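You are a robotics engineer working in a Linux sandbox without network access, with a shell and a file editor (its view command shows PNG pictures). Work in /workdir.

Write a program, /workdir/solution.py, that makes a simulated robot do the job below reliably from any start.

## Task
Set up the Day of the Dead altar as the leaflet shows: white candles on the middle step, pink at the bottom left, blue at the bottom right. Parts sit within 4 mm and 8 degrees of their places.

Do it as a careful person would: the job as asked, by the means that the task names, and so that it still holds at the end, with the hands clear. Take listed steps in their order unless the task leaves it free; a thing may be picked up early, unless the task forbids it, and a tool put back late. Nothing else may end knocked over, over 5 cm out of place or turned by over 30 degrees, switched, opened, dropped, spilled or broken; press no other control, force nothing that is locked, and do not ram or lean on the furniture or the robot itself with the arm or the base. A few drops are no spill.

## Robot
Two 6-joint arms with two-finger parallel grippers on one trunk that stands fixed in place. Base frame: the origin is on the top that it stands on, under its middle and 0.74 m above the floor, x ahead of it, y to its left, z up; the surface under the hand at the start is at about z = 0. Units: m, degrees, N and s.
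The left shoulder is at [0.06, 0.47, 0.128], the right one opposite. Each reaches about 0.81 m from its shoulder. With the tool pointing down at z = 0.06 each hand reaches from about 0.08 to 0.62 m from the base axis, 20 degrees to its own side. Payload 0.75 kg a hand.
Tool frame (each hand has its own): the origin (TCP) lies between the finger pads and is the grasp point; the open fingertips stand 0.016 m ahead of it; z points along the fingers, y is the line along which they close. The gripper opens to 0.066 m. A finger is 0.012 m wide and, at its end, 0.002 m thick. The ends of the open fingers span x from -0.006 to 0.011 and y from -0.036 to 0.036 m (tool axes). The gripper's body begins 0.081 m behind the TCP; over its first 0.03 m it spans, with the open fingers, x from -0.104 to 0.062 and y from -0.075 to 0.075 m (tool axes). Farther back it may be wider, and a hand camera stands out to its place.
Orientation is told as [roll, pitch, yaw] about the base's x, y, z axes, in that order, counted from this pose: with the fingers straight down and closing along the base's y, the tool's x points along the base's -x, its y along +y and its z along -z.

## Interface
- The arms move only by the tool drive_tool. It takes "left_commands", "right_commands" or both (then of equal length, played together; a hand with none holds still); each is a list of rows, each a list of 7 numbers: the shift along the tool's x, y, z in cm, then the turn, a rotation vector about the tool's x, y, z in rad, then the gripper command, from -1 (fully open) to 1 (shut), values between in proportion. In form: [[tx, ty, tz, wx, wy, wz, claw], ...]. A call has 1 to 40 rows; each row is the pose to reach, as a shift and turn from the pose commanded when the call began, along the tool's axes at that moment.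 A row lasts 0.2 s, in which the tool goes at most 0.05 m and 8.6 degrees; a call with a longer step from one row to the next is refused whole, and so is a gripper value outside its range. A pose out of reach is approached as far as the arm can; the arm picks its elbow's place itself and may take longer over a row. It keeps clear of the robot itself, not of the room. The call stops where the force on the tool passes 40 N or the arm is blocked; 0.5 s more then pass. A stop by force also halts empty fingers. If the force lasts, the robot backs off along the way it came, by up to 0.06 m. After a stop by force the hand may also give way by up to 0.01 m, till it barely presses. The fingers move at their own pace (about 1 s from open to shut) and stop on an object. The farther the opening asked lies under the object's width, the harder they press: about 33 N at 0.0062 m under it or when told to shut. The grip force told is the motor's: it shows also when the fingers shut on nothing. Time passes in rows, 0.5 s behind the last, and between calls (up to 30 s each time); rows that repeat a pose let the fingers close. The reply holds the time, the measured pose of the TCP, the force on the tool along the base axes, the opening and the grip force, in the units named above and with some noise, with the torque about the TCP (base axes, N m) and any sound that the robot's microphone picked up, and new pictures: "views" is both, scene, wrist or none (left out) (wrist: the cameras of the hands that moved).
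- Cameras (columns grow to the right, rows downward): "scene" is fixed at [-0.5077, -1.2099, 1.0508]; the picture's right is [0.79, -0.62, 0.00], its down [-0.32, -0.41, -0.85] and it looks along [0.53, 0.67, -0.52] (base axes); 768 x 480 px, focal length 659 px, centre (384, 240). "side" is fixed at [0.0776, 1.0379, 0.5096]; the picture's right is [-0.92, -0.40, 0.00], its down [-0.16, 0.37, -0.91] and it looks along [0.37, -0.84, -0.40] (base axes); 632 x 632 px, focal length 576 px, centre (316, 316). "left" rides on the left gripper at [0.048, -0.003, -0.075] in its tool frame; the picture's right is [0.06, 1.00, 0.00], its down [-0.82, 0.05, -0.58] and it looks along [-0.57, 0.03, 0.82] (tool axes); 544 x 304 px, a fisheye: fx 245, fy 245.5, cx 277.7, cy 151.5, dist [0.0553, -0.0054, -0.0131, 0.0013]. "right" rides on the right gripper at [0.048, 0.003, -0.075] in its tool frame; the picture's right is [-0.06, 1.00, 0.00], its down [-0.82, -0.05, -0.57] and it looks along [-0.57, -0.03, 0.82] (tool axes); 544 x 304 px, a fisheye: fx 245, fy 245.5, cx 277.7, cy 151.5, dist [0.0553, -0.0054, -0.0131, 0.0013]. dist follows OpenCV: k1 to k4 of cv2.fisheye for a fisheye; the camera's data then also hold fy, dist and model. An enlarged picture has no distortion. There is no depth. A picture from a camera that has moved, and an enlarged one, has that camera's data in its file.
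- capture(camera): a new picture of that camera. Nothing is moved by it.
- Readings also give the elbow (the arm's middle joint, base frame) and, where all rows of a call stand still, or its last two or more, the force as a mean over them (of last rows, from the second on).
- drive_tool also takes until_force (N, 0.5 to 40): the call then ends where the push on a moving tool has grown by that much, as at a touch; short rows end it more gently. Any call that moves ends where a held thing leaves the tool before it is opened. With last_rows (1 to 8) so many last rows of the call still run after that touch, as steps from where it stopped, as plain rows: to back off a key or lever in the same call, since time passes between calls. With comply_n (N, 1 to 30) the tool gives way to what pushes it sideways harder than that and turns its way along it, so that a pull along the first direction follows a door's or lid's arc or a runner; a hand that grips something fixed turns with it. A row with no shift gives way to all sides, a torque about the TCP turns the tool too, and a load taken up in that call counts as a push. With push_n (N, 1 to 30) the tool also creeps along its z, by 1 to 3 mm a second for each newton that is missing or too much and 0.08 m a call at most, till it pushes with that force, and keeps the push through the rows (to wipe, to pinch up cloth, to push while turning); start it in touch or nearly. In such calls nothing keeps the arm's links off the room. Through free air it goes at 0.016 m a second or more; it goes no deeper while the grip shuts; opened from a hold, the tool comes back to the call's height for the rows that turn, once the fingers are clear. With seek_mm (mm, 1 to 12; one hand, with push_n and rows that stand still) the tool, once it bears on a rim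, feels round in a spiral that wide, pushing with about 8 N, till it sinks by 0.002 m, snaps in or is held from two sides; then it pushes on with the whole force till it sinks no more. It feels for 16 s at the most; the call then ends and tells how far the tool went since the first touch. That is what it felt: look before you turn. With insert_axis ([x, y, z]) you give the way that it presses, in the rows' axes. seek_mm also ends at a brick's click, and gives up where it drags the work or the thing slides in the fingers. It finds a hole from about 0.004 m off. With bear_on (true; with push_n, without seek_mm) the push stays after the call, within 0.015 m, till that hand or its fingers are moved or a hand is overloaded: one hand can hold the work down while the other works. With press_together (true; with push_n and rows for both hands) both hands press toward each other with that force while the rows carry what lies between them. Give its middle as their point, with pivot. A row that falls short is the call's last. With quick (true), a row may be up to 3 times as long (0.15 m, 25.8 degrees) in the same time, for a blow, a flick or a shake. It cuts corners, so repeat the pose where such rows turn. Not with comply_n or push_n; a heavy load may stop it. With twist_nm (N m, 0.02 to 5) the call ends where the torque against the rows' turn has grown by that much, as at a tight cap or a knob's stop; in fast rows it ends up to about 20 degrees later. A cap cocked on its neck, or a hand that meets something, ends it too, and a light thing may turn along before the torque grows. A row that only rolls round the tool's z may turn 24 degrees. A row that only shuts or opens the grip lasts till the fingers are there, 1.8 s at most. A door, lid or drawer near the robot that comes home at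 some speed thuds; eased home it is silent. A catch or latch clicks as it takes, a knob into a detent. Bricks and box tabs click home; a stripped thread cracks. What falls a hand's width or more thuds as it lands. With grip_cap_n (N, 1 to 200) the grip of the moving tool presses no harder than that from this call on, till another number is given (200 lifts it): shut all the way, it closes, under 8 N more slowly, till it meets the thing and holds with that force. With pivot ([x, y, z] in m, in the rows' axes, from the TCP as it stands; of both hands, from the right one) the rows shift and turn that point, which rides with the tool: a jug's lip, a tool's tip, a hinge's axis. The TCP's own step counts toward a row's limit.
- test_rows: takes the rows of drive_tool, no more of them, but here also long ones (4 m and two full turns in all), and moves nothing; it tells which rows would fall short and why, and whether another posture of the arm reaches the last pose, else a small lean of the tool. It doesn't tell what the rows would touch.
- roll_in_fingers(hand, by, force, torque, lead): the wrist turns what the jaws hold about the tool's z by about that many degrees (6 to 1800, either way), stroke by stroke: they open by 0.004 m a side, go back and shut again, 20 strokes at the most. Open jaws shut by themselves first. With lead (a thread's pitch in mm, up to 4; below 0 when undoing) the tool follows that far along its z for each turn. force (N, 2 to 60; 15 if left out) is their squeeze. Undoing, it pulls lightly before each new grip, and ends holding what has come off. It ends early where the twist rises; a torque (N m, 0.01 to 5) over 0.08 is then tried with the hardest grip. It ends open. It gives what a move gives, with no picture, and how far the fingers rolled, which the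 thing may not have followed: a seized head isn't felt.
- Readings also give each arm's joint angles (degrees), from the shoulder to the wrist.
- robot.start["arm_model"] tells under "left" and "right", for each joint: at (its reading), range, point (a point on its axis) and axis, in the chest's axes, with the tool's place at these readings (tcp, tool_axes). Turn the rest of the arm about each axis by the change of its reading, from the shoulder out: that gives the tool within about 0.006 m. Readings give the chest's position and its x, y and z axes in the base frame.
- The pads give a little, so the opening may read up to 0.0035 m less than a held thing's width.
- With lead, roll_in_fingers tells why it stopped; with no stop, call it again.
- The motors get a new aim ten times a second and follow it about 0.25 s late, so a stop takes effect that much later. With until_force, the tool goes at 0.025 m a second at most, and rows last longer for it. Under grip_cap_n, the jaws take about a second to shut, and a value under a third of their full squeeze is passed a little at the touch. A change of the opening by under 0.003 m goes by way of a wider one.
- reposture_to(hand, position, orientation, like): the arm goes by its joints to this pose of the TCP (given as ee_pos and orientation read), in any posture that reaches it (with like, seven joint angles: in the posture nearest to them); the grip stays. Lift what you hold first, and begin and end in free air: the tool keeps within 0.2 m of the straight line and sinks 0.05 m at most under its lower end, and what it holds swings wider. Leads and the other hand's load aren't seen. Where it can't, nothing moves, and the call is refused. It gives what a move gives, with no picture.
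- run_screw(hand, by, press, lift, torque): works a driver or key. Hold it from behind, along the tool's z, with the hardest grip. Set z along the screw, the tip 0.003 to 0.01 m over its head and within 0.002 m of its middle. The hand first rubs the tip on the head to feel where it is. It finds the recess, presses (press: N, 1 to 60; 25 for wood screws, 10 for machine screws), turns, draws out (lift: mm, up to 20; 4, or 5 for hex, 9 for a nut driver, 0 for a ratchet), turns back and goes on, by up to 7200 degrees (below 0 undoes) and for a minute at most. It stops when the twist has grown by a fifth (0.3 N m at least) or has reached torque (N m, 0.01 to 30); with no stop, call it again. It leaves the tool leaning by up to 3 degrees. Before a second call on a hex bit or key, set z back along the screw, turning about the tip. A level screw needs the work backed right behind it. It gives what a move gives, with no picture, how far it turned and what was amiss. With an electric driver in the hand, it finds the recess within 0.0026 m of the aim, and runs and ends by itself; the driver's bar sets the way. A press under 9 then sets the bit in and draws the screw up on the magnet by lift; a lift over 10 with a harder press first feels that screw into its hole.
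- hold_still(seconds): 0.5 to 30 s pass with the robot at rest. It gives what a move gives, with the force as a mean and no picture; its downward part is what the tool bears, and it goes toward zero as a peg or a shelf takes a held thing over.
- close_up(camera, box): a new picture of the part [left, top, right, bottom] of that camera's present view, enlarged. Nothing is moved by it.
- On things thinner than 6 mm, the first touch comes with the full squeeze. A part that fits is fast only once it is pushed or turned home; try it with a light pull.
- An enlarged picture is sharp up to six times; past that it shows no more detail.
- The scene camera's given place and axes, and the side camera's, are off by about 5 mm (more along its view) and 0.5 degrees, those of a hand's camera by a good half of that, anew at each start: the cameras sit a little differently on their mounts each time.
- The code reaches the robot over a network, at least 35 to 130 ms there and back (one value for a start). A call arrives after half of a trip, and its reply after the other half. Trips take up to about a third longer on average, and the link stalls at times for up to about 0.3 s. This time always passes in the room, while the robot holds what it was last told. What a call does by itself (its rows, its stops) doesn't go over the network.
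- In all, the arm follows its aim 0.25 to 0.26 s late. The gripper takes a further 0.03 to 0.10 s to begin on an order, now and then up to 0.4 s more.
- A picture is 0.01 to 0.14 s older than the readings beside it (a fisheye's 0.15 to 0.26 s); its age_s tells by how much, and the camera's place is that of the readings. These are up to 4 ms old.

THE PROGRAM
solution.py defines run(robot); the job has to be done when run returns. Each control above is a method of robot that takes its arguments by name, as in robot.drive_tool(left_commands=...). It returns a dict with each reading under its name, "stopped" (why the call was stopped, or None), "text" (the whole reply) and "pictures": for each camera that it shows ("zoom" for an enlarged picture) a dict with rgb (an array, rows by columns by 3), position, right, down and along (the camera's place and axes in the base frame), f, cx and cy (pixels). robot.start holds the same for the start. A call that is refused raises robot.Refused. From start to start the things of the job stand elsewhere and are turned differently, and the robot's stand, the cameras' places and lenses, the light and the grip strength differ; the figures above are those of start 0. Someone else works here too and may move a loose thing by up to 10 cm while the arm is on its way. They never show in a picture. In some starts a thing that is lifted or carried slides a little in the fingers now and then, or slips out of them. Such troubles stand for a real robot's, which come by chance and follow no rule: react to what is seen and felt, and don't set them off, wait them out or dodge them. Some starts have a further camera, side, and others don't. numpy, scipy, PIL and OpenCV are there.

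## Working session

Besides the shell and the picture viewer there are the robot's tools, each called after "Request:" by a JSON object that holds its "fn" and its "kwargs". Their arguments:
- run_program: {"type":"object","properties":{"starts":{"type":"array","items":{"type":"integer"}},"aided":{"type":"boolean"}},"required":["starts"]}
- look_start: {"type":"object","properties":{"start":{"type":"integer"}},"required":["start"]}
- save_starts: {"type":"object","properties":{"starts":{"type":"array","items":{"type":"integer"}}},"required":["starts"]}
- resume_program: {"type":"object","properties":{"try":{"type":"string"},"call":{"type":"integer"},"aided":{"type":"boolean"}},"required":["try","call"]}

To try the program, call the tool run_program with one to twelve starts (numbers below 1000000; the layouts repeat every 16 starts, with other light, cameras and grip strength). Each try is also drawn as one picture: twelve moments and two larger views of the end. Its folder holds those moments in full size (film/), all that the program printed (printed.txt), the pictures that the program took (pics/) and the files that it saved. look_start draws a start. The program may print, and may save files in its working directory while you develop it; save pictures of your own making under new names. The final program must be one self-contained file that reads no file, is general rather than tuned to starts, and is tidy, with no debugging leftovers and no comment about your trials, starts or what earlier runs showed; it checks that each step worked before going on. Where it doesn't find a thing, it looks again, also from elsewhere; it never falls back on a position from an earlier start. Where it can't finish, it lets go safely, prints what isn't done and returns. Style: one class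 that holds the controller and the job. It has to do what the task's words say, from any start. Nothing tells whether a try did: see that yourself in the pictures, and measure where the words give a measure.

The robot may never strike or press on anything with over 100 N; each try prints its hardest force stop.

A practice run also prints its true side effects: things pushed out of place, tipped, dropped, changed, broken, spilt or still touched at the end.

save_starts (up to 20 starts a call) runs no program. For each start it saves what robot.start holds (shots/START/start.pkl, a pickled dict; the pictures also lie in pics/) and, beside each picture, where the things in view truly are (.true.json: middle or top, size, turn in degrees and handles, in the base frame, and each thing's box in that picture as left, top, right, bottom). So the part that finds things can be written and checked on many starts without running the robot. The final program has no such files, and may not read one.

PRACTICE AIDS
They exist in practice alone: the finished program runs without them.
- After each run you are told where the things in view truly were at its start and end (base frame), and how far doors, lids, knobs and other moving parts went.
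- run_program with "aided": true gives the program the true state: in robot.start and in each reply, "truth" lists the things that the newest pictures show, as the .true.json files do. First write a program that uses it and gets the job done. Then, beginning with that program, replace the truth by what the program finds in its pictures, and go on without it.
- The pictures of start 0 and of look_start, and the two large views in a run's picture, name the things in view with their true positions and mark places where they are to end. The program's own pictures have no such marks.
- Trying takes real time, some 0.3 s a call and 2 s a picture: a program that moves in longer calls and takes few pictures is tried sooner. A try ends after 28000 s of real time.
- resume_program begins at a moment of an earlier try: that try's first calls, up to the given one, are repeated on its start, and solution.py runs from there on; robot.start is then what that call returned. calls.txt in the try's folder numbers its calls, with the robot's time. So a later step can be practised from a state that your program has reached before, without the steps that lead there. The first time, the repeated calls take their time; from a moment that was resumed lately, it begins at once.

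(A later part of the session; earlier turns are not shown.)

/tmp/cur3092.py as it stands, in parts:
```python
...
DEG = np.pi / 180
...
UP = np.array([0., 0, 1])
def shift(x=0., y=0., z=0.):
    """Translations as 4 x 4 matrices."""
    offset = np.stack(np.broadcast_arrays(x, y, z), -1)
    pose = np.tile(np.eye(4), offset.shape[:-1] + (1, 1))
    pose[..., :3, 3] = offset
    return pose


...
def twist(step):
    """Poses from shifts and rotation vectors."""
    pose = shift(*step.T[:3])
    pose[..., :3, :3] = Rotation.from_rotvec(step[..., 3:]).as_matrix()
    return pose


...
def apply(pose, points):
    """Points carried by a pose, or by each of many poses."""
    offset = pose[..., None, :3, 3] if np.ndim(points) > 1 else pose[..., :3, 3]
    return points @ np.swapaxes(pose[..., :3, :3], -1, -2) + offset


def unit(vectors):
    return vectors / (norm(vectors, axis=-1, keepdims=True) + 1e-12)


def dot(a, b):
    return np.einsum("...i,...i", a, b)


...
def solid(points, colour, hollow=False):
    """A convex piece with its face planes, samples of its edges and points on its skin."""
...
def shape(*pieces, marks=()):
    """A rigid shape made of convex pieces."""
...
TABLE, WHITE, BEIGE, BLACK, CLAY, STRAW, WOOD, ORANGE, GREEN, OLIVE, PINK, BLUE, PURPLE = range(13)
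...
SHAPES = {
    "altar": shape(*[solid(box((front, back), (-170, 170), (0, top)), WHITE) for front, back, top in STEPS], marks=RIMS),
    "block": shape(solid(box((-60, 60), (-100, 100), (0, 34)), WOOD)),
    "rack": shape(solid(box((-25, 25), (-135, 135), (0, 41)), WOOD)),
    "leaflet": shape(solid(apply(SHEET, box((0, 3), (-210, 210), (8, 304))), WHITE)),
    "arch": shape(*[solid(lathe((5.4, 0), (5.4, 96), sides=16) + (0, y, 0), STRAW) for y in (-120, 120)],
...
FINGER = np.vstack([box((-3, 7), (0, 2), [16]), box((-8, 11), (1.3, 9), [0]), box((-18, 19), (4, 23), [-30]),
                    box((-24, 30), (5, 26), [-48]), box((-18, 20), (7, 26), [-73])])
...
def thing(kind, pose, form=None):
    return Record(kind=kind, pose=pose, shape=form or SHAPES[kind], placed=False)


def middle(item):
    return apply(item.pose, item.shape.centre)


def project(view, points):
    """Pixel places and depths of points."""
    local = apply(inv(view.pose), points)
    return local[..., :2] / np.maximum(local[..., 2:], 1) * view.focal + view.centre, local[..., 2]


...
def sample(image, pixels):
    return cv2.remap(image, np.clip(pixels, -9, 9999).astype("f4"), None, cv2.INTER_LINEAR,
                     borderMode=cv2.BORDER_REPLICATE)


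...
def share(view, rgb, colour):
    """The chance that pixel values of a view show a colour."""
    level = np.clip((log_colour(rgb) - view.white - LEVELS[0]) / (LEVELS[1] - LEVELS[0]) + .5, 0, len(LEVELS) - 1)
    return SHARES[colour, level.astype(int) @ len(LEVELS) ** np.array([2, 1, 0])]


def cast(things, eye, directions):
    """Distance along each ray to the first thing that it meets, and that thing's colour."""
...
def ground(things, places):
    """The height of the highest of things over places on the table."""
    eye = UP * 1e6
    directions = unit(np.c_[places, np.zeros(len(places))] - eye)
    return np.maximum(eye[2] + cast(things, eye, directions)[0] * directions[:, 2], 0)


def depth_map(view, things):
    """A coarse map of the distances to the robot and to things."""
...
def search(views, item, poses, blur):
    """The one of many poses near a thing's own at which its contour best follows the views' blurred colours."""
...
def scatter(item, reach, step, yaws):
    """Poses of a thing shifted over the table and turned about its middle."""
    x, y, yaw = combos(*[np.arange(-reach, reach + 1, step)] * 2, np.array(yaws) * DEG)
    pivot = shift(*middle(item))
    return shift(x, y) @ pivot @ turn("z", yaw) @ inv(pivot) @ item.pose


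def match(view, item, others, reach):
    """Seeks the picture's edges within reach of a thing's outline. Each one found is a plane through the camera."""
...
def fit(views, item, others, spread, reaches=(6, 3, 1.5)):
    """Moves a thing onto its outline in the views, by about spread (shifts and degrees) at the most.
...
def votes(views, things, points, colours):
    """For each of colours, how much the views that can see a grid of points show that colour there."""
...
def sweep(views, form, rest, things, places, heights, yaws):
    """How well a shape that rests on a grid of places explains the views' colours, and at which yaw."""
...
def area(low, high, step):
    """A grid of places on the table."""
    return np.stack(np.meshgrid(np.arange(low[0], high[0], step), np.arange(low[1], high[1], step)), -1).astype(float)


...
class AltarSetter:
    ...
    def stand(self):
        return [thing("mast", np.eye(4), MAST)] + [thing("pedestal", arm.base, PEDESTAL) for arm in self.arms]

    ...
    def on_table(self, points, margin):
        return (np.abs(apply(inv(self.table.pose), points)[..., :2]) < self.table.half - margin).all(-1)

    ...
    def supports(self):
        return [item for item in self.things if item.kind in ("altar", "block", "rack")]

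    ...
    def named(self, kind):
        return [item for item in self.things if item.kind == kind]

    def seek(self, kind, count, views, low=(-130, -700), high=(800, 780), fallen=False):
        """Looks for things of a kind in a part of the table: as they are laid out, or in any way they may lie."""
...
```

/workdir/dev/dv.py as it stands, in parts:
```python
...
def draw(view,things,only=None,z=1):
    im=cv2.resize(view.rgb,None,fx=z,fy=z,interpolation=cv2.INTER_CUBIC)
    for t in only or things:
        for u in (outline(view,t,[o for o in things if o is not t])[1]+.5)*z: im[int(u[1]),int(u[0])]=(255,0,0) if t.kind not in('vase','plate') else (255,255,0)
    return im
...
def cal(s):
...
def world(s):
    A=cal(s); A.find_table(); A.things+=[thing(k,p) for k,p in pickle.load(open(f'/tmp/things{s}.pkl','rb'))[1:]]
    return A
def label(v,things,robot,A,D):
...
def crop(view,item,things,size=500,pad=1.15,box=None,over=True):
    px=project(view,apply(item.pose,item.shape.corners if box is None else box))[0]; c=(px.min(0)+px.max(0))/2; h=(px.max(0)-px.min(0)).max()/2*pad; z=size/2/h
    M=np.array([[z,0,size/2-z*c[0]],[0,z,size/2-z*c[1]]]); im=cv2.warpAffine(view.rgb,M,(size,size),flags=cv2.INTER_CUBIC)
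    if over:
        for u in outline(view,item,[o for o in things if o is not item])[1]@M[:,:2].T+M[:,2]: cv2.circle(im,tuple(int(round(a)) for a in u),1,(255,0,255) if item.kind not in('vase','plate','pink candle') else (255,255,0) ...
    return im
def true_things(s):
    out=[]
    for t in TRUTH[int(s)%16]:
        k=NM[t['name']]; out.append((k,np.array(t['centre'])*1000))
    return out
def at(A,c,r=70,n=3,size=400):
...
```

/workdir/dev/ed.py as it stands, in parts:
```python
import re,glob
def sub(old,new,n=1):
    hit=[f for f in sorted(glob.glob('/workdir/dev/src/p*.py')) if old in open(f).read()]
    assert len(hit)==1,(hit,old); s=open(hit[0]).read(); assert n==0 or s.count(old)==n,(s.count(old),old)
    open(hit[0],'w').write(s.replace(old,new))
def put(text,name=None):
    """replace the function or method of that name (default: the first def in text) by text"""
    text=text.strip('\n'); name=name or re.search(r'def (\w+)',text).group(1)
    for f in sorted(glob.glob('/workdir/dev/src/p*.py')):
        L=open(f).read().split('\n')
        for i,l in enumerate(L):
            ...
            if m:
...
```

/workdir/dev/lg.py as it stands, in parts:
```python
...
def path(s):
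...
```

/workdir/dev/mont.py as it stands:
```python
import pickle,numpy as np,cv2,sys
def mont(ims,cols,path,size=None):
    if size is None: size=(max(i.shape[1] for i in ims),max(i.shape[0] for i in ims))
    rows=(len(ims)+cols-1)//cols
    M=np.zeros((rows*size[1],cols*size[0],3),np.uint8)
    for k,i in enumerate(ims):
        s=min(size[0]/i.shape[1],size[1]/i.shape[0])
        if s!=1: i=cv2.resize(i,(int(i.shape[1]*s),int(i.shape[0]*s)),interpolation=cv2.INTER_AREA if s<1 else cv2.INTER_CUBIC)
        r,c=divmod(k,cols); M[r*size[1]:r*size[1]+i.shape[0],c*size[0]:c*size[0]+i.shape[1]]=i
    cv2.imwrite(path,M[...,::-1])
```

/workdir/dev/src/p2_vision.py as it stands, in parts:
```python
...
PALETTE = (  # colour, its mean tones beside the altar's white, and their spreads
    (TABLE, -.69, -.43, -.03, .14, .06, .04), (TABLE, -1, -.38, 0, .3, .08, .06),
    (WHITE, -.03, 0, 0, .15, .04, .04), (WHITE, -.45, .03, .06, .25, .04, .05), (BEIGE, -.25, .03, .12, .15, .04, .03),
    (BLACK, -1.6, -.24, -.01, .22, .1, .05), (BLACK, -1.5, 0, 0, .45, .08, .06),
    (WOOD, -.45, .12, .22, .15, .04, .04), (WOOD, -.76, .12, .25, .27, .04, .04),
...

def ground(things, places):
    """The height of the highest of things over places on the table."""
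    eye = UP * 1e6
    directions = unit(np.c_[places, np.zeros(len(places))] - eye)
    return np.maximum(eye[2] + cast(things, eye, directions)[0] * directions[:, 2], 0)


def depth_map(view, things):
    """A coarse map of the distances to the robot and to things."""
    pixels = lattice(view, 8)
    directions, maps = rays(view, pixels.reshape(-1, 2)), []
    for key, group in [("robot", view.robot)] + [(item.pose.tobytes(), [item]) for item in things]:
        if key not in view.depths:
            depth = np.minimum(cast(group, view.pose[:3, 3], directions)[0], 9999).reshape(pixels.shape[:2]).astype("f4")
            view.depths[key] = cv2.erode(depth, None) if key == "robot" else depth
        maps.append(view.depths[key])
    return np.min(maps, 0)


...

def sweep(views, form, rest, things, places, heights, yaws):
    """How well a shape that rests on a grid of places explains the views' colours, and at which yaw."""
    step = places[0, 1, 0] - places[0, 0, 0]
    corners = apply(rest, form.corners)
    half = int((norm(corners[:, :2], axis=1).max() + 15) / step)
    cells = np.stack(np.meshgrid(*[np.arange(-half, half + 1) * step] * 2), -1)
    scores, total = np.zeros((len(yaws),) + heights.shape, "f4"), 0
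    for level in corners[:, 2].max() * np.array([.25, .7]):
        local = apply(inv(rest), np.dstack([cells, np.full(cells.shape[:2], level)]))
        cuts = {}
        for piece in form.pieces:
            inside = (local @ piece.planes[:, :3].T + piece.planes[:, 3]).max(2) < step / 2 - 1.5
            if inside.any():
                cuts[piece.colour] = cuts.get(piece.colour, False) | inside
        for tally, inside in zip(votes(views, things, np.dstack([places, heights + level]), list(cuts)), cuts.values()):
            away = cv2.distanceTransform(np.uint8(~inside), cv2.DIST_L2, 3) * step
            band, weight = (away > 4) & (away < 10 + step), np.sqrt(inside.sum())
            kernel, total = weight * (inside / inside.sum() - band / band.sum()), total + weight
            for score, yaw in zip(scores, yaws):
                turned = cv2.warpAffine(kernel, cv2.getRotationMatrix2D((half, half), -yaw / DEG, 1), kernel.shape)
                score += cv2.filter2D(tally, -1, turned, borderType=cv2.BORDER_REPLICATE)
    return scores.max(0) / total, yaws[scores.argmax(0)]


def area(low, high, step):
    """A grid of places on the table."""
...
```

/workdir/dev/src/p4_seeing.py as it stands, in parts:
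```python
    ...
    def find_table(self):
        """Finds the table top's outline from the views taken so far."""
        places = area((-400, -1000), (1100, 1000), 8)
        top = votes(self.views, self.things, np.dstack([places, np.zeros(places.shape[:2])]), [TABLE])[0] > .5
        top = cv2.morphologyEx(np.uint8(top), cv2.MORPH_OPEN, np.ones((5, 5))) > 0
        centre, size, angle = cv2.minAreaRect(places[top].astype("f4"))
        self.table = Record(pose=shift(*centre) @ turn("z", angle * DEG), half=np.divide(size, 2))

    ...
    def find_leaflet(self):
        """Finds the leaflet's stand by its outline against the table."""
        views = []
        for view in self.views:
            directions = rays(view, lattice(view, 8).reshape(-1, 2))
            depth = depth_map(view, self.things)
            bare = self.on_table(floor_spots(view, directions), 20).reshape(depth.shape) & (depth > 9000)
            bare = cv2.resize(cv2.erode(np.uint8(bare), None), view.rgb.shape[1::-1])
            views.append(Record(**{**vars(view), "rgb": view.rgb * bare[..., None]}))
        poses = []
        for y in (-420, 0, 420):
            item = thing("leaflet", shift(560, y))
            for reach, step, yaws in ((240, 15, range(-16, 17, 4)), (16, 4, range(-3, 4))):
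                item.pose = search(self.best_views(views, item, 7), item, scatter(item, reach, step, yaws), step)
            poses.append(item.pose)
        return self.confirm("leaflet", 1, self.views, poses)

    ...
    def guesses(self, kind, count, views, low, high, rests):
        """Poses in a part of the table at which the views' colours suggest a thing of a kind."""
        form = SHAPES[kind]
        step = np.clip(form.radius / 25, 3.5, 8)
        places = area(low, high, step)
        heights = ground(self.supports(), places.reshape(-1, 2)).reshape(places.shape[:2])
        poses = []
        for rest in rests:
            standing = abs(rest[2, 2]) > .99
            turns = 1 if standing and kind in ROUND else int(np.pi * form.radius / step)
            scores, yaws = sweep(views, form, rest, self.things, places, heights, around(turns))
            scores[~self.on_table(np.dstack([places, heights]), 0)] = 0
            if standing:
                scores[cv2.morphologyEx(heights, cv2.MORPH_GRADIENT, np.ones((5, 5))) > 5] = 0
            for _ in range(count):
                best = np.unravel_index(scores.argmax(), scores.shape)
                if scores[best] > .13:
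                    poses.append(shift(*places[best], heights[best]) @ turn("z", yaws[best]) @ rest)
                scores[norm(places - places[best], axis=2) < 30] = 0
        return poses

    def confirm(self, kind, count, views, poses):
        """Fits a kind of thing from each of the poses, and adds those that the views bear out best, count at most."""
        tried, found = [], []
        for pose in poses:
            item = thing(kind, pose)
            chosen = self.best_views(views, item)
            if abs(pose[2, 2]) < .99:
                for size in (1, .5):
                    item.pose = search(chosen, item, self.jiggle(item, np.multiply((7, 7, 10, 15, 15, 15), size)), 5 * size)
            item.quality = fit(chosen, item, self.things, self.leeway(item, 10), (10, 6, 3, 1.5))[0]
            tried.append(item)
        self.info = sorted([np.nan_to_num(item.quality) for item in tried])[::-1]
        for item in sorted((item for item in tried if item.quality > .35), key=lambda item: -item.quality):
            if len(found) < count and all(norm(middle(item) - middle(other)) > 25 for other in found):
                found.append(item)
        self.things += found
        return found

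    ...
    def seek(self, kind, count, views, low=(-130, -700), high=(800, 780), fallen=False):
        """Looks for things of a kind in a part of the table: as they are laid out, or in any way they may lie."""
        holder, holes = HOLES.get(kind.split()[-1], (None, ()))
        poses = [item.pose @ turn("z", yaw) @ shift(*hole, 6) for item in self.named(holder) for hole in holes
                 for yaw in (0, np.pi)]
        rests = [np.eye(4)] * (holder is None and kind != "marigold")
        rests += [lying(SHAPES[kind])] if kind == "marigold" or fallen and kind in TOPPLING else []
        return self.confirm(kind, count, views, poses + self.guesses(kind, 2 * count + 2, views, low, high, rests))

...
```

View /tmp/a.png

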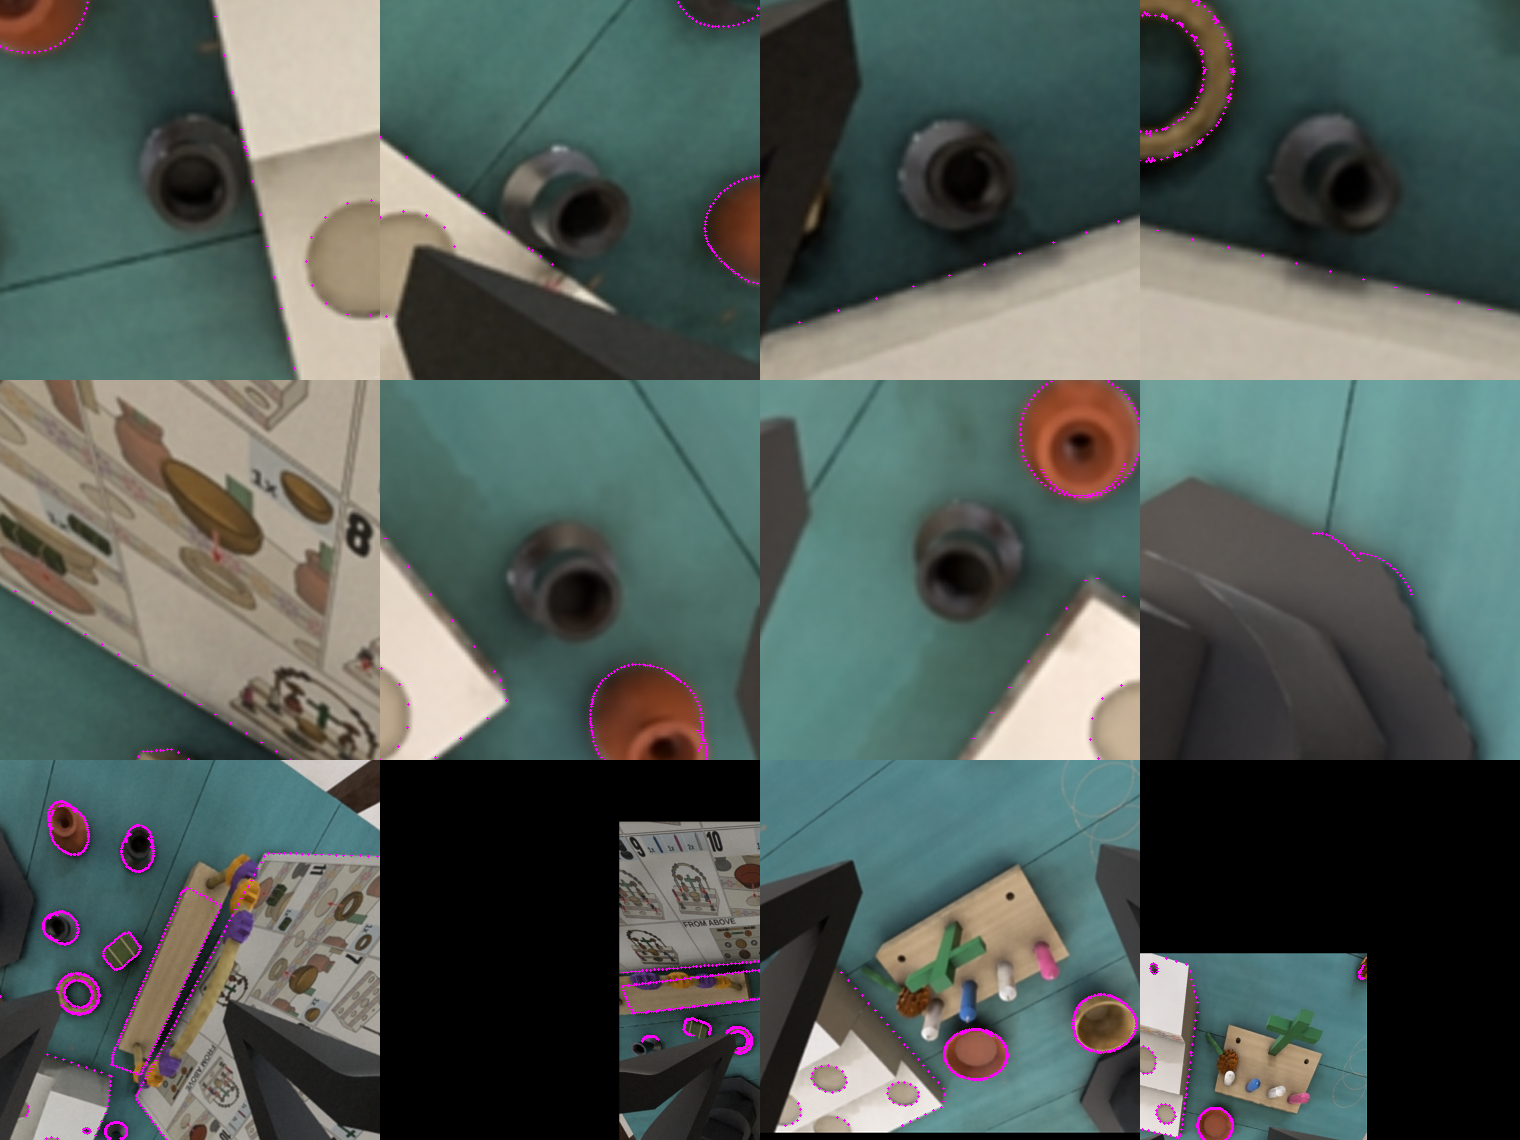

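```bash
cd /workdir/dev; cat > /tmp/v.py <<'E'
import sys; sys.path.insert(0,'/workdir/dev')
from dv import *
for s in range(16,32):
    A=world(s); o=[]
    for cam in ('left','right','scene'):
        D={}
        for v in A.views:
            if v.camera==cam: label(v,A.things,v.robot,A,D)
        g=lambda k: np.vstack(D[k]) if k in D else np.zeros((1,3))
        al=g(('altar',1)); w=np.median(al[al[:,0]>np.percentile(al[:,0],50)],0)
        o.append('%s %s %s %s'%tuple(' '.join('%4d'%(x*100) for x in a)+' |' for a in (w,np.median(g(('table',0)),0)-w,np.median(np.vstack([g(('block',6)),g(('rack',6))]),0)-w,np.median(g(('candlestick',3)),0)-w)))
    print(s,'|'.join(o))
E
python /tmp/v.py 2>/dev/null
```

```text
16    2   -2   -1 |  -69  -41   -2 |  -49   11   21 | -142   -1    0 ||   1   -2   -1 |  -68  -40   -2 |  -41   11   20 | -141   -2   -1 ||   0    0    0 |  -63  -43   -5 |  -51   11   19 | -157  -10   -2 |
17    2   -1    0 |  -69  -42   -3 |  -44   11   22 | -147   -1    0 ||   2   -1    0 |  -68  -40   -2 |  -41   11   21 | -135   -1    0 ||   2   -2   -1 |  -69  -44   -3 |  -45   12   22 | -143   -3   -2 |
18    1   -2   -1 |  -69  -41   -2 |  -47   11   22 | -150   -2    0 ||   0   -1   -1 |  -66  -41   -2 |  -49   12   21 | -141   -1    0 ||   3   -1   -1 |  -70  -43   -3 |  -43   12   22 | -144   -3   -2 |
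19    1   -2   -1 |  -70  -40   -2 |  -47   11   22 | -143   -2    0 ||   1   -2   -1 |  -70  -40   -2 |  -46   12   21 | -142   -1    0 ||   3    0   -1 |  -71  -43   -2 |  -47   13   23 | -137   -2    0 |
20    1   -2   -2 |  -68  -41   -1 |  -49   11   23 | -147    0    1 ||   0   -2   -1 |  -67  -40   -1 |  -48   12   22 | -141    0    1 ||   1    0    0 |  -68  -43   -3 |  -49   12   23 | -151   -1    0 |
21    2   -2   -1 |  -69  -41   -2 |  -49   12   21 | -165   -1    0 ||   1   -2   -1 |  -69  -40   -2 |  -53   12   22 | -164   -3   -1 ||   1   -2   -1 |  -71  -43   -2 |  -47   12   23 | -144   -3   -2 |
22    2   -2   -1 |  -70  -41   -2 |  -46   11   22 | -148   -3    0 ||   1   -2   -1 |  -69  -40   -2 |  -45   12   21 | -143   -4    0 ||   0   -6    0 |  -69  -37   -3 |  -44   12   21 | -165   -2   -2 |
23    1   -2   -1 |  -69  -41   -2 |  -46   11   22 | -149    0    1 ||   2   -2   -1 |  -67  -41   -2 |  -44   11   21 | -142   -2    0 ||   3   -1   -1 |  -74  -43   -2 |  -46   12   23 | -145   -1   -1 |
24    2   -2   -1 |  -71  -41   -3 |  -47   11   21 | -146   -1   -1 ||   1   -2    0 |  -71  -40   -3 |  -42   12   21 | -144   -1   -2 ||   2   -2   -1 |  -70  -40   -2 |  -46   13   22 | -158   -1    0 |
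25    2   -2   -1 |  -69  -41   -2 |  -50   11   22 | -142   -2    0 ||   1   -1   -1 |  -68  -41   -2 |  -45   11   21 | -141   -3   -1 ||   3   -1   -1 |  -69  -43   -3 |  -44   12   22 | -143   -3   -1 |
26    0   -2   -1 |  -67  -41   -2 |  -48   12   23 | -141    0    0 ||   0   -2   -1 |  -65  -41   -2 |  -46   12   24 | -144   -2   -1 ||   0   -1   -1 |  -69  -43   -2 |  -46   12   24 | -144   -3   -1 |
27    2   -2   -1 |  -69  -40   -1 |  -51   12   23 | -146    0    0 ||   1   -2   -1 |  -68  -40   -2 |  -48   12   22 | -148   -3   -2 ||   5   -2   -1 |  -71  -41   -2 |  -47   12   22 | -158   -3    0 |
28    1   -2   -1 |  -68  -41   -2 |  -46   12   22 | -141    0    0 ||   1   -2   -1 |  -67  -40   -2 |  -46   12   21 | -143   -1    0 ||  -1   -8    0 |  -68  -37   -2 |  -43   12   20 | -160   -3   -1 |
29    2   -2   -1 |  -69  -41   -1 |  -47   11   22 | -147    0    1 ||   0   -2   -1 |  -66  -41   -2 |  -47   12   21 | -149    0    0 ||   3   -1   -1 |  -69  -43   -3 |  -46   13   22 | -141   -1    0 |
30    1   -2   -1 |  -68  -41   -3 |  -45   12   22 | -149   -1    0 ||   2   -1   -1 |  -68  -41   -2 |  -47   12   22 | -153   -3   -1 ||  -3    0    0 |  -62  -45   -6 |  -37   11   20 | -134   -3   -4 |
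31    0   -2   -1 |  -67  -41   -2 |  -48   12   22 | -148   -3    0 ||   0   -1   -1 |  -67  -41   -2 |  -46   12   22 | -142   -2    0 ||   0    0    0 |  -68  -45   -4 |  -48   12   23 | -148   -4   -2 |
```

```bash
cd /workdir/dev; python - <<'E'
from ed import *
sub('(TABLE, -.69, -.43, -.03, .14, .06, .04), (TABLE, -1, -.38, 0, .3, .08, .06)','(TABLE, -.68, -.41, -.02, .14, .06, .04), (TABLE, -1.15, -.36, 0, .35, .07, .05)')
sub('(BLACK, -1.6, -.24, -.01, .22, .1, .05), (BLACK, -1.5, 0, 0, .45, .08, .06)','(BLACK, -1.6, -.14, 0, .25, .1, .05), (BLACK, -1.5, 0, 0, .45, .07, .05)')
E
cat > /tmp/v.py <<'E'
import sys; sys.path.insert(0,'/workdir/dev')
from dv import *
ims=[]
for s in (22,30):
    A=world(s); A.things=[t for t in A.things if t.kind!='candlestick']
    P=area((-130,-200),(800,780),3.5); H=ground(A.supports(),P.reshape(-1,2)).reshape(P.shape[:2])
    a=votes(A.views,A.things,np.dstack([P,H+31]),[BLACK])[0]; sc=sweep(A.views,SHAPES['candlestick'],np.eye(4),A.things,P,H,np.zeros(1))[0]
    ims+=[np.dstack([np.uint8(np.clip(x*300,0,255))]*3) for x in (a,sc)]
    f=A.seek('candlestick',4,A.views); print(np.array(A.info),[middle(i).round() for i in f])
mont(ims,4,'/tmp/a.png',(450,470))
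E
python /tmp/v.py
```

```text
[0.82 0.73 0.41 0.27 0.22 0.16 0.15 0.1  0.   0.  ] [array([497., 125.,  22.]), array([275., 413.,  23.]), array([558., 605.,  22.])]
[0.88 0.76 0.76 0.75 0.37 0.22 0.13 0.13 0.11 0.02] [array([255., 319.,  23.]), array([307., 519.,  23.]), array([ 92., 556.,  23.]), array([134., 174.,  23.])]
```

View /tmp/a.png

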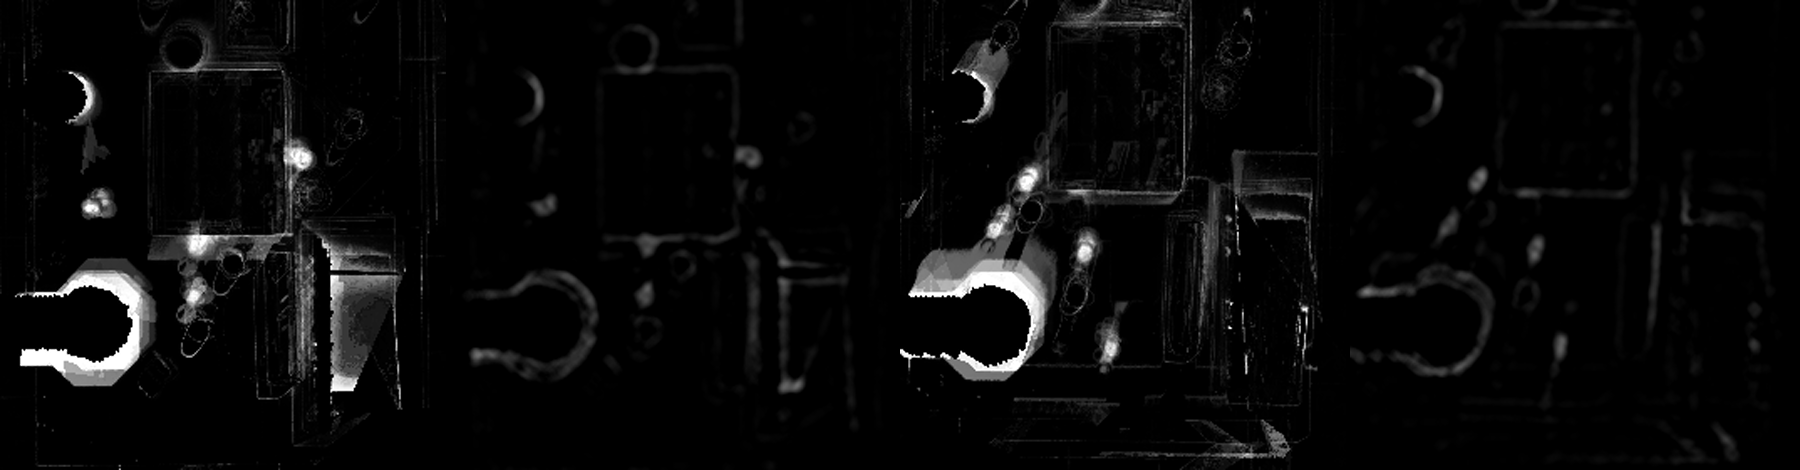

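```bash
cd /workdir/dev; python - <<'E'
from ed import *
sub('''view.depths[key] = cv2.erode(depth, None) if key == "robot" else depth''','''view.depths[key] = cv2.erode(depth * (depth > 9000), None) if key == "robot" else depth''')
sub('"""A coarse map of the distances to the robot and to things."""','"""A coarse map of the distances to things, with zeros where the robot shows."""')
put('''
def sweep(views, form, rest, things, places, heights, yaws):
    """How well a shape that rests on a grid of places explains the views' colours, and at which yaw."""
    step = places[0, 1, 0] - places[0, 0, 0]
    corners = apply(rest, form.corners)
    half = int((norm(corners[:, :2], axis=1).max() + 15) / step)
    cells = np.stack(np.meshgrid(*[np.arange(-half, half + 1) * step] * 2), -1)
    cuts = {}
    for level in corners[:, 2].max() * np.array([.1, .8] if rest[2, 2] > .99 else [.3, .6]):
        local = apply(inv(rest), np.dstack([cells, np.full(cells.shape[:2], level)]))
        for piece in form.pieces:
            inside = (local @ piece.planes[:, :3].T + piece.planes[:, 3]).max(2) < step / 2 - 1.5
            if inside.any():
                cuts[level, piece.colour] = cuts.get((level, piece.colour), False) | inside
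    away = cv2.distanceTransform(np.uint8(~np.any(list(cuts.values()), 0)), cv2.DIST_L2, 3) * step
    band = (away > 4) & (away < 10 + step)
    scores, total = np.zeros((len(yaws),) + heights.shape, "f4"), 0
    for (level, colour), inside in cuts.items():
        tally, weight = votes(views, things, np.dstack([places, heights + level]), colour), np.sqrt(inside.sum())
        kernel, total = weight * (inside / inside.sum() - band / band.sum()), total + weight
        for score, yaw in zip(scores, yaws):
            turned = cv2.warpAffine(kernel, cv2.getRotationMatrix2D((half, half), -yaw / DEG, 1), kernel.shape)
            score += cv2.filter2D(tally, -1, turned, borderType=cv2.BORDER_REPLICATE)
    return scores.max(0) / total, yaws[scores.argmax(0)]
''')
put('''
def votes(views, things, points, colour):
    """How much the views that can see a grid of points show a colour there."""
    tally, total = np.zeros(points.shape[:2], "f4"), .1
    for view in views:
        pixels, ahead = project(view, points)
        offsets = points - view.pose[:3, 3]
        distance = np.sqrt(dot(offsets, offsets))
        nearest = cv2.remap(depth_map(view, things), np.float32((pixels - 3.5) / 8), None, cv2.INTER_NEAREST)
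        seen = (ahead > 15) & (nearest > distance - 3)
        weight = seen * np.minimum(view.focal / distance, 1)
        tally[seen] += weight[seen] * share(view, sample(view.rgb, pixels)[seen], colour)
        total += weight
    return np.float32(tally / total)
''')
sub('[TABLE])[0] > .5','TABLE) > .5')
sub('''        poses = []
        for rest in rests:''','''        taken = ground(self.named("leaflet") + self.stand()[1:], places.reshape(-1, 2)).reshape(heights.shape) > 0
        poses = []
        for rest in rests:''')
sub('scores[~self.on_table(np.dstack([places, heights]), 0)] = 0','scores[taken | ~self.on_table(np.dstack([places, heights]), 0)] = 0')
sub('''            item.quality = fit(''','''            elif kind in ("block", "rack"):
                item.pose = search(chosen, item, scatter(item, 36, 4, range(-12, 13, 3)), 4)
            item.quality = fit(''')
E
(python t4.py /tmp/a.png 16 17 18 19 20 21 22 23) > /tmp/o1 2>&1 &
(python t4.py /tmp/b.png 24 25 26 27 28 29 30 31) > /tmp/o2 2>&1; wait; cat /tmp/o1 /tmp/o2
```

```text
16 [656. 428.] 20s 
17 [500. 680.] 19s arch 50| 50; leaf 43| 40; cand 53| 19
18 [672. 424.] 17s 
19 [428. 666.] 16s 
20 [424. 656.] 15s 
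21 [680. 428.] 15s vase 80| 73 ERR[2, 464]
22 [677. 441.] 15s 
23 [656. 428.] 15s 
24 [424. 656.] 20s arch 55| 55; ring 49|
25 [427. 663.] 19s 
26 [425. 655.] 16s bloc 47| 44; rack 36| 36; arch 12| 12 MISSING; leaf 30| 29 MISSING; cros 00| 00 MISSING; pink 01| 00 MISSING; blue 00| 00 MISSING; whit 24| 19 MISSING; mari 44| 34 MISSING
27 [426. 659.] 16s 
28 [656. 424.] 15s 
29 [428. 656.] 15s 
30 [656. 428.] 15s arch 53| 52
31 [424. 660.] 15s 
```

```bash
cd /workdir/dev; python t1.py 26 17 21; cat > /tmp/v.py <<'E'
import sys; sys.path.insert(0,'/workdir/dev')
from dv import *
A=world(26); ims=[draw(A.views[i],A.things) for i in (4,9,16,20)]
A=world(21)
for i in A.named('vase'):
    if all(norm(middle(i)-c)>10 for _,c in true_things(21)): print('false',middle(i)); ims+=at(A,middle(i),70,2,380)
mont(ims,3,'/tmp/a.png',(500,500))
E
python /tmp/v.py
```

```text
26 2.4s [96 90 94 93 91 95 89 90 88 86 84 64 95 91 78 90  0 79 91 91 87 89 87 80 86 86]
     [-0.44 -0.25 -0.08  1.79  0.18 -0.26] [ 0.45 -0.37  0.17] [0.16 0.37] [-0.99  0.64 -2.8 ] [0.09 0.16 0.12]
     [ 0.37 -0.37 -0.4  -0.69 -0.2  -0.91] [-0.77  1.8  -0.58] [-0.04  0.64] [0.42 0.64 6.59] [ 0.04 -0.17 -0.16]
17 2.5s [94 87 91 77 88 96 95 93 97 98 81 69 95 94 59 71  0  5 85 97 97  0 89  0 90 89]
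     [-1.71 -0.01  0.07  4.17 -1.6   1.49] [-0.13 -1.97  0.23] [ 0.3  -0.01] [-1.44  2.55  2.81] [0.24 0.03 0.1 ]
     [ 0.39 -0.11  0.08 -2.67  0.26 -0.23] [-1.24  3.68 -0.6 ] [-0.13  0.09] [ 0.85 -2.2   2.29] [-0.04  0.05  0.01]
21 2.3s [94 88 83 82 80 89 85 86 78 85 81 70 93 97 78 83  0 85 91 94 96 91 87  0 90 89]
     [ 0.28 -0.15 -0.03 -0.27  0.32 -1.75] [0.96 1.41 0.4 ] [0.05 0.22] [ 0.03 -0.84  1.68] [ 0.21  0.01 -0.05]
     [-0.87 -0.18 -0.15  3.26 -0.35  1.09] [ 1.27 -0.66  0.11] [0.04 0.22] [-4.34  1.25 -1.62] [0.05 0.16 0.21]
false [ 327.15 -120.23   29.01]
```

View /tmp/a.png

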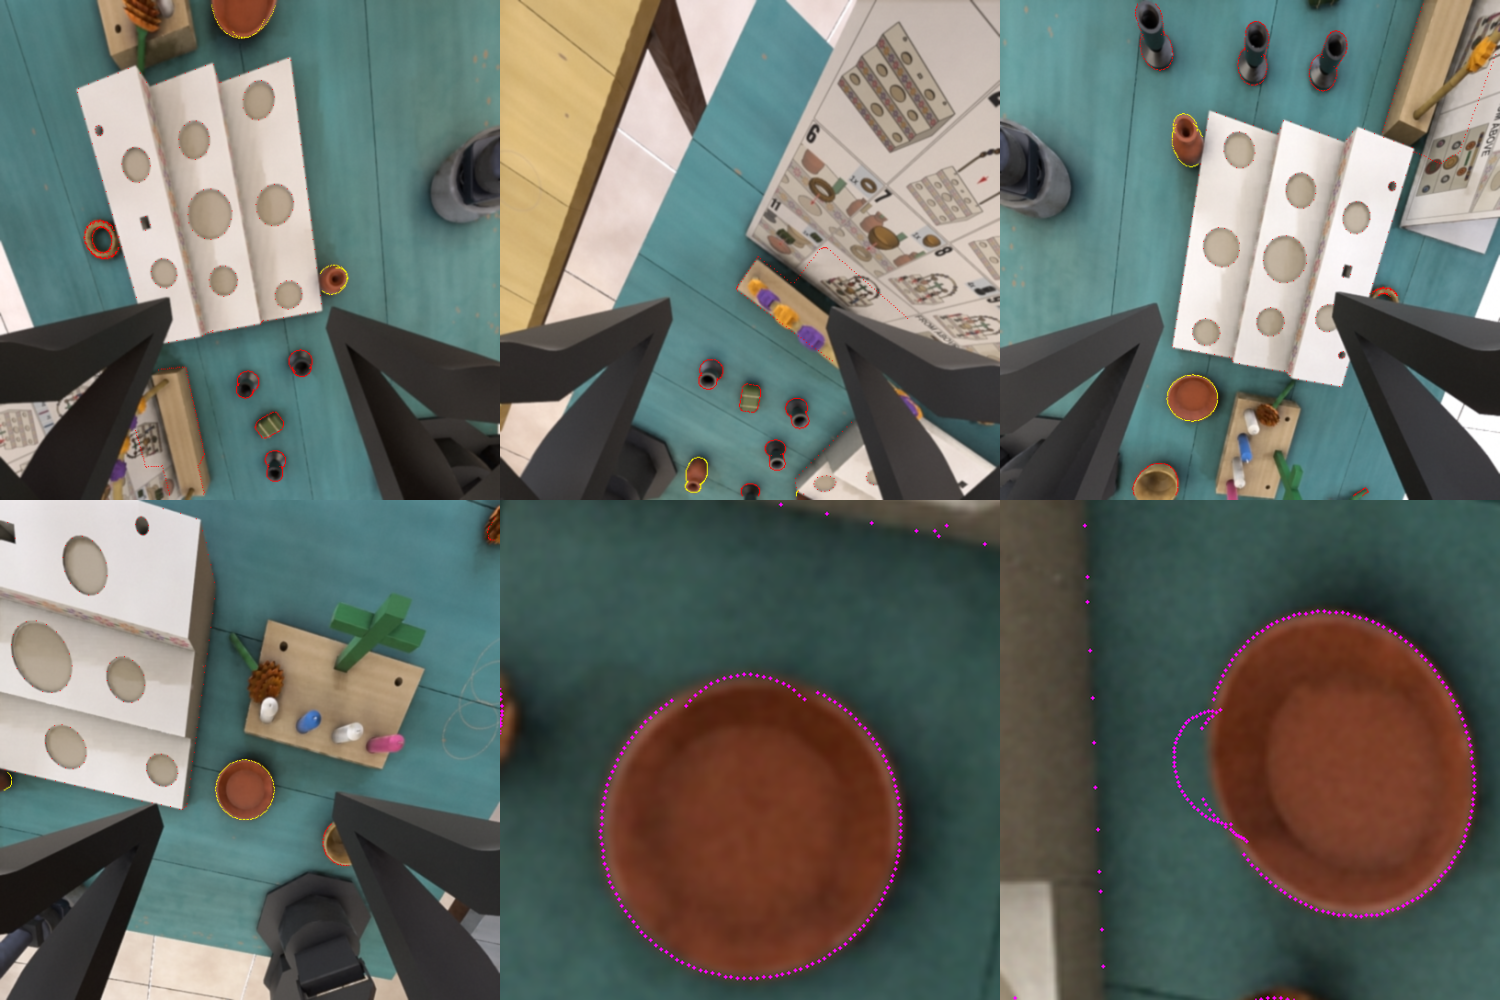

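```bash
cd /workdir/dev; python - <<'E'
from ed import *
sub('''        taken = ground(self.named("leaflet") + self.stand()[1:], places.reshape(-1, 2)).reshape(heights.shape) > 0
''','''        alike = [item for item in self.things if item.shape.pieces[-1].colour == form.pieces[-1].colour]
        taken = ground(alike + self.named("leaflet") + self.stand()[1:], places) > heights
''')
sub('ground(self.supports(), places.reshape(-1, 2)).reshape(places.shape[:2])','ground(self.supports(), places)')
put('''
def ground(things, places):
    """The height of the highest of things over places on the table."""
    eye = UP * 1e6
    directions = unit(np.insert(places.reshape(-1, 2), 2, 0, 1) - eye)
    return np.maximum(eye[2] + cast(things, eye, directions)[0] * directions[:, 2], 0).reshape(places.shape[:-1])
''')
sub('scores[norm(places - places[best], axis=2) < 30] = 0','scores[norm(places - places[best], axis=2) < max(30, form.radius * .7)] = 0')
sub('2 * count + 2, views','2 * count + 3, views')
put('''
def fit(views, item, others, spread, reaches=(6, 3, 1.5), pivot=None):
    """Moves a thing onto its outline in the views, by about spread (shifts and degrees in pivot's frame) at the most.

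    Returns the share of the outline that the pictures bear out, and the covariance of the move.
    """
    stiffness = np.diag((np.multiply(spread, (1, 1, 1, DEG, DEG, DEG))) ** -2)
    pivot = shift(*item.pose[:3, 3]) if pivot is None else pivot
    start, step = inv(pivot) @ item.pose, np.zeros(6)
    for reach in reaches:
        matches = [found for found in (match(view, item, others, reach) for view in views) if found]
        if not matches:
            return np.nan, inv(stiffness)
        points, planes, levels, noise, weight = [np.concatenate([getattr(found, name) for found in matches])
                                                 for name in ("points", "planes", "levels", "noise", "weight")]
        planes, levels = planes @ pivot[:3, :3], levels - planes @ pivot[:3, 3]
        for scale in np.linspace(reach / 2, reach / 5, 5):
            placed = apply(twist(step) @ start, points)
            error = dot(placed, planes) - levels
            rates = np.c_[planes, np.cross(placed - step[:3], planes)]
            weighted = rates.T * weight / noise ** 2 / (1 + error ** 2 / (scale ** 2 + noise ** 2)) ** 2
            information = weighted @ rates + stiffness * (1 + scale ** 2)
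            step -= np.linalg.solve(information, weighted @ error + stiffness @ step * (1 + scale ** 2))
        item.pose = pivot @ twist(step) @ start
    return (np.abs(error) < .5 + 2 * noise).sum() / sum(found.sought for found in matches), inv(information)
''')
E
cat > r2.py <<'E'
from dv import *
out=[]; ims=[]
for s in range(16,32):
    A=cal(s)
    for a in A.arms:
        V=[v for v in A.views if v.camera==a.name]; w=V[0].readings[a.side<0][1]
        V=[Record(**{**vars(v),'pose':a.mount,'robot':[]}) for v in V]
        tip=FINGER[FINGER[:,2]>-1]+(0,w/2,0); J=thing('j',np.eye(4),shape(solid(tip,BLACK),solid(tip*(1,-1,1),BLACK)))
        k=J.shape.edges[:,0,2]>.1; J.shape.edges=J.shape.edges[k]; J.shape.colours=J.shape.colours[k]
        q,C=fit(V,J,[],(5,5,5,.01,.01,.01),(6,3,1.5,.7)); d=J.pose[:3,3]
        out.append(np.r_[q,w,d,a.mount[:3,3]-d-a.given_mount[:3,3],np.sqrt(np.diag(C))[:3]])
        if s<18: ims.append(crop(V[1],J,[],700,1.2)[200:500])
out=np.array(out); print(out[:12]); print(out.mean(0),out.std(0)); mont(ims,2,'/tmp/a.png')
E
python r2.py
```

```text
[[ 0.97 66.    0.87 -0.24  0.33 -5.22 -0.03  0.91  0.06  0.04  0.14]
 [ 0.99 66.    1.04  0.   -0.2  -3.33 -1.43  1.32  0.06  0.04  0.13]
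 [ 0.83 66.1   1.2  -0.2   0.46 -4.97 -1.22  0.45  0.06  0.04  0.15]
 [ 0.97 66.1   1.2  -0.09 -0.08 -0.77  0.95  3.24  0.06  0.04  0.13]
 [ 0.99 66.    1.   -0.23 -0.1  -0.31 -1.36 -1.03  0.06  0.04  0.14]
 [ 0.98 66.    1.    0.04  0.08 -0.38  0.91 -0.13  0.06  0.04  0.14]
 [ 0.94 65.9   1.15 -0.04  0.61 -3.41 -1.26 -1.75  0.06  0.04  0.14]
 [ 0.99 65.9   1.17 -0.21 -0.56  0.   -1.12 -0.52  0.06  0.04  0.14]
 [ 0.99 66.    1.18 -0.27  0.15  0.2   0.64 -3.67  0.06  0.04  0.14]
 [ 1.   66.    1.11 -0.1  -0.21 -3.8  -0.23  4.26  0.05  0.04  0.13]
 [ 0.92 66.    1.18 -0.27 -0.03 -1.46  0.32  1.86  0.06  0.04  0.14]
 [ 1.   66.    1.27 -0.04  0.17 -1.1  -4.32 -2.22  0.06  0.04  0.14]]
[ 0.96 65.99  1.09 -0.12 -0.03 -1.08 -0.26  0.27  0.06  0.04  0.14] [0.04 0.08 0.13 0.16 0.31 2.33 1.24 2.15 0.   0.   0.  ]
```

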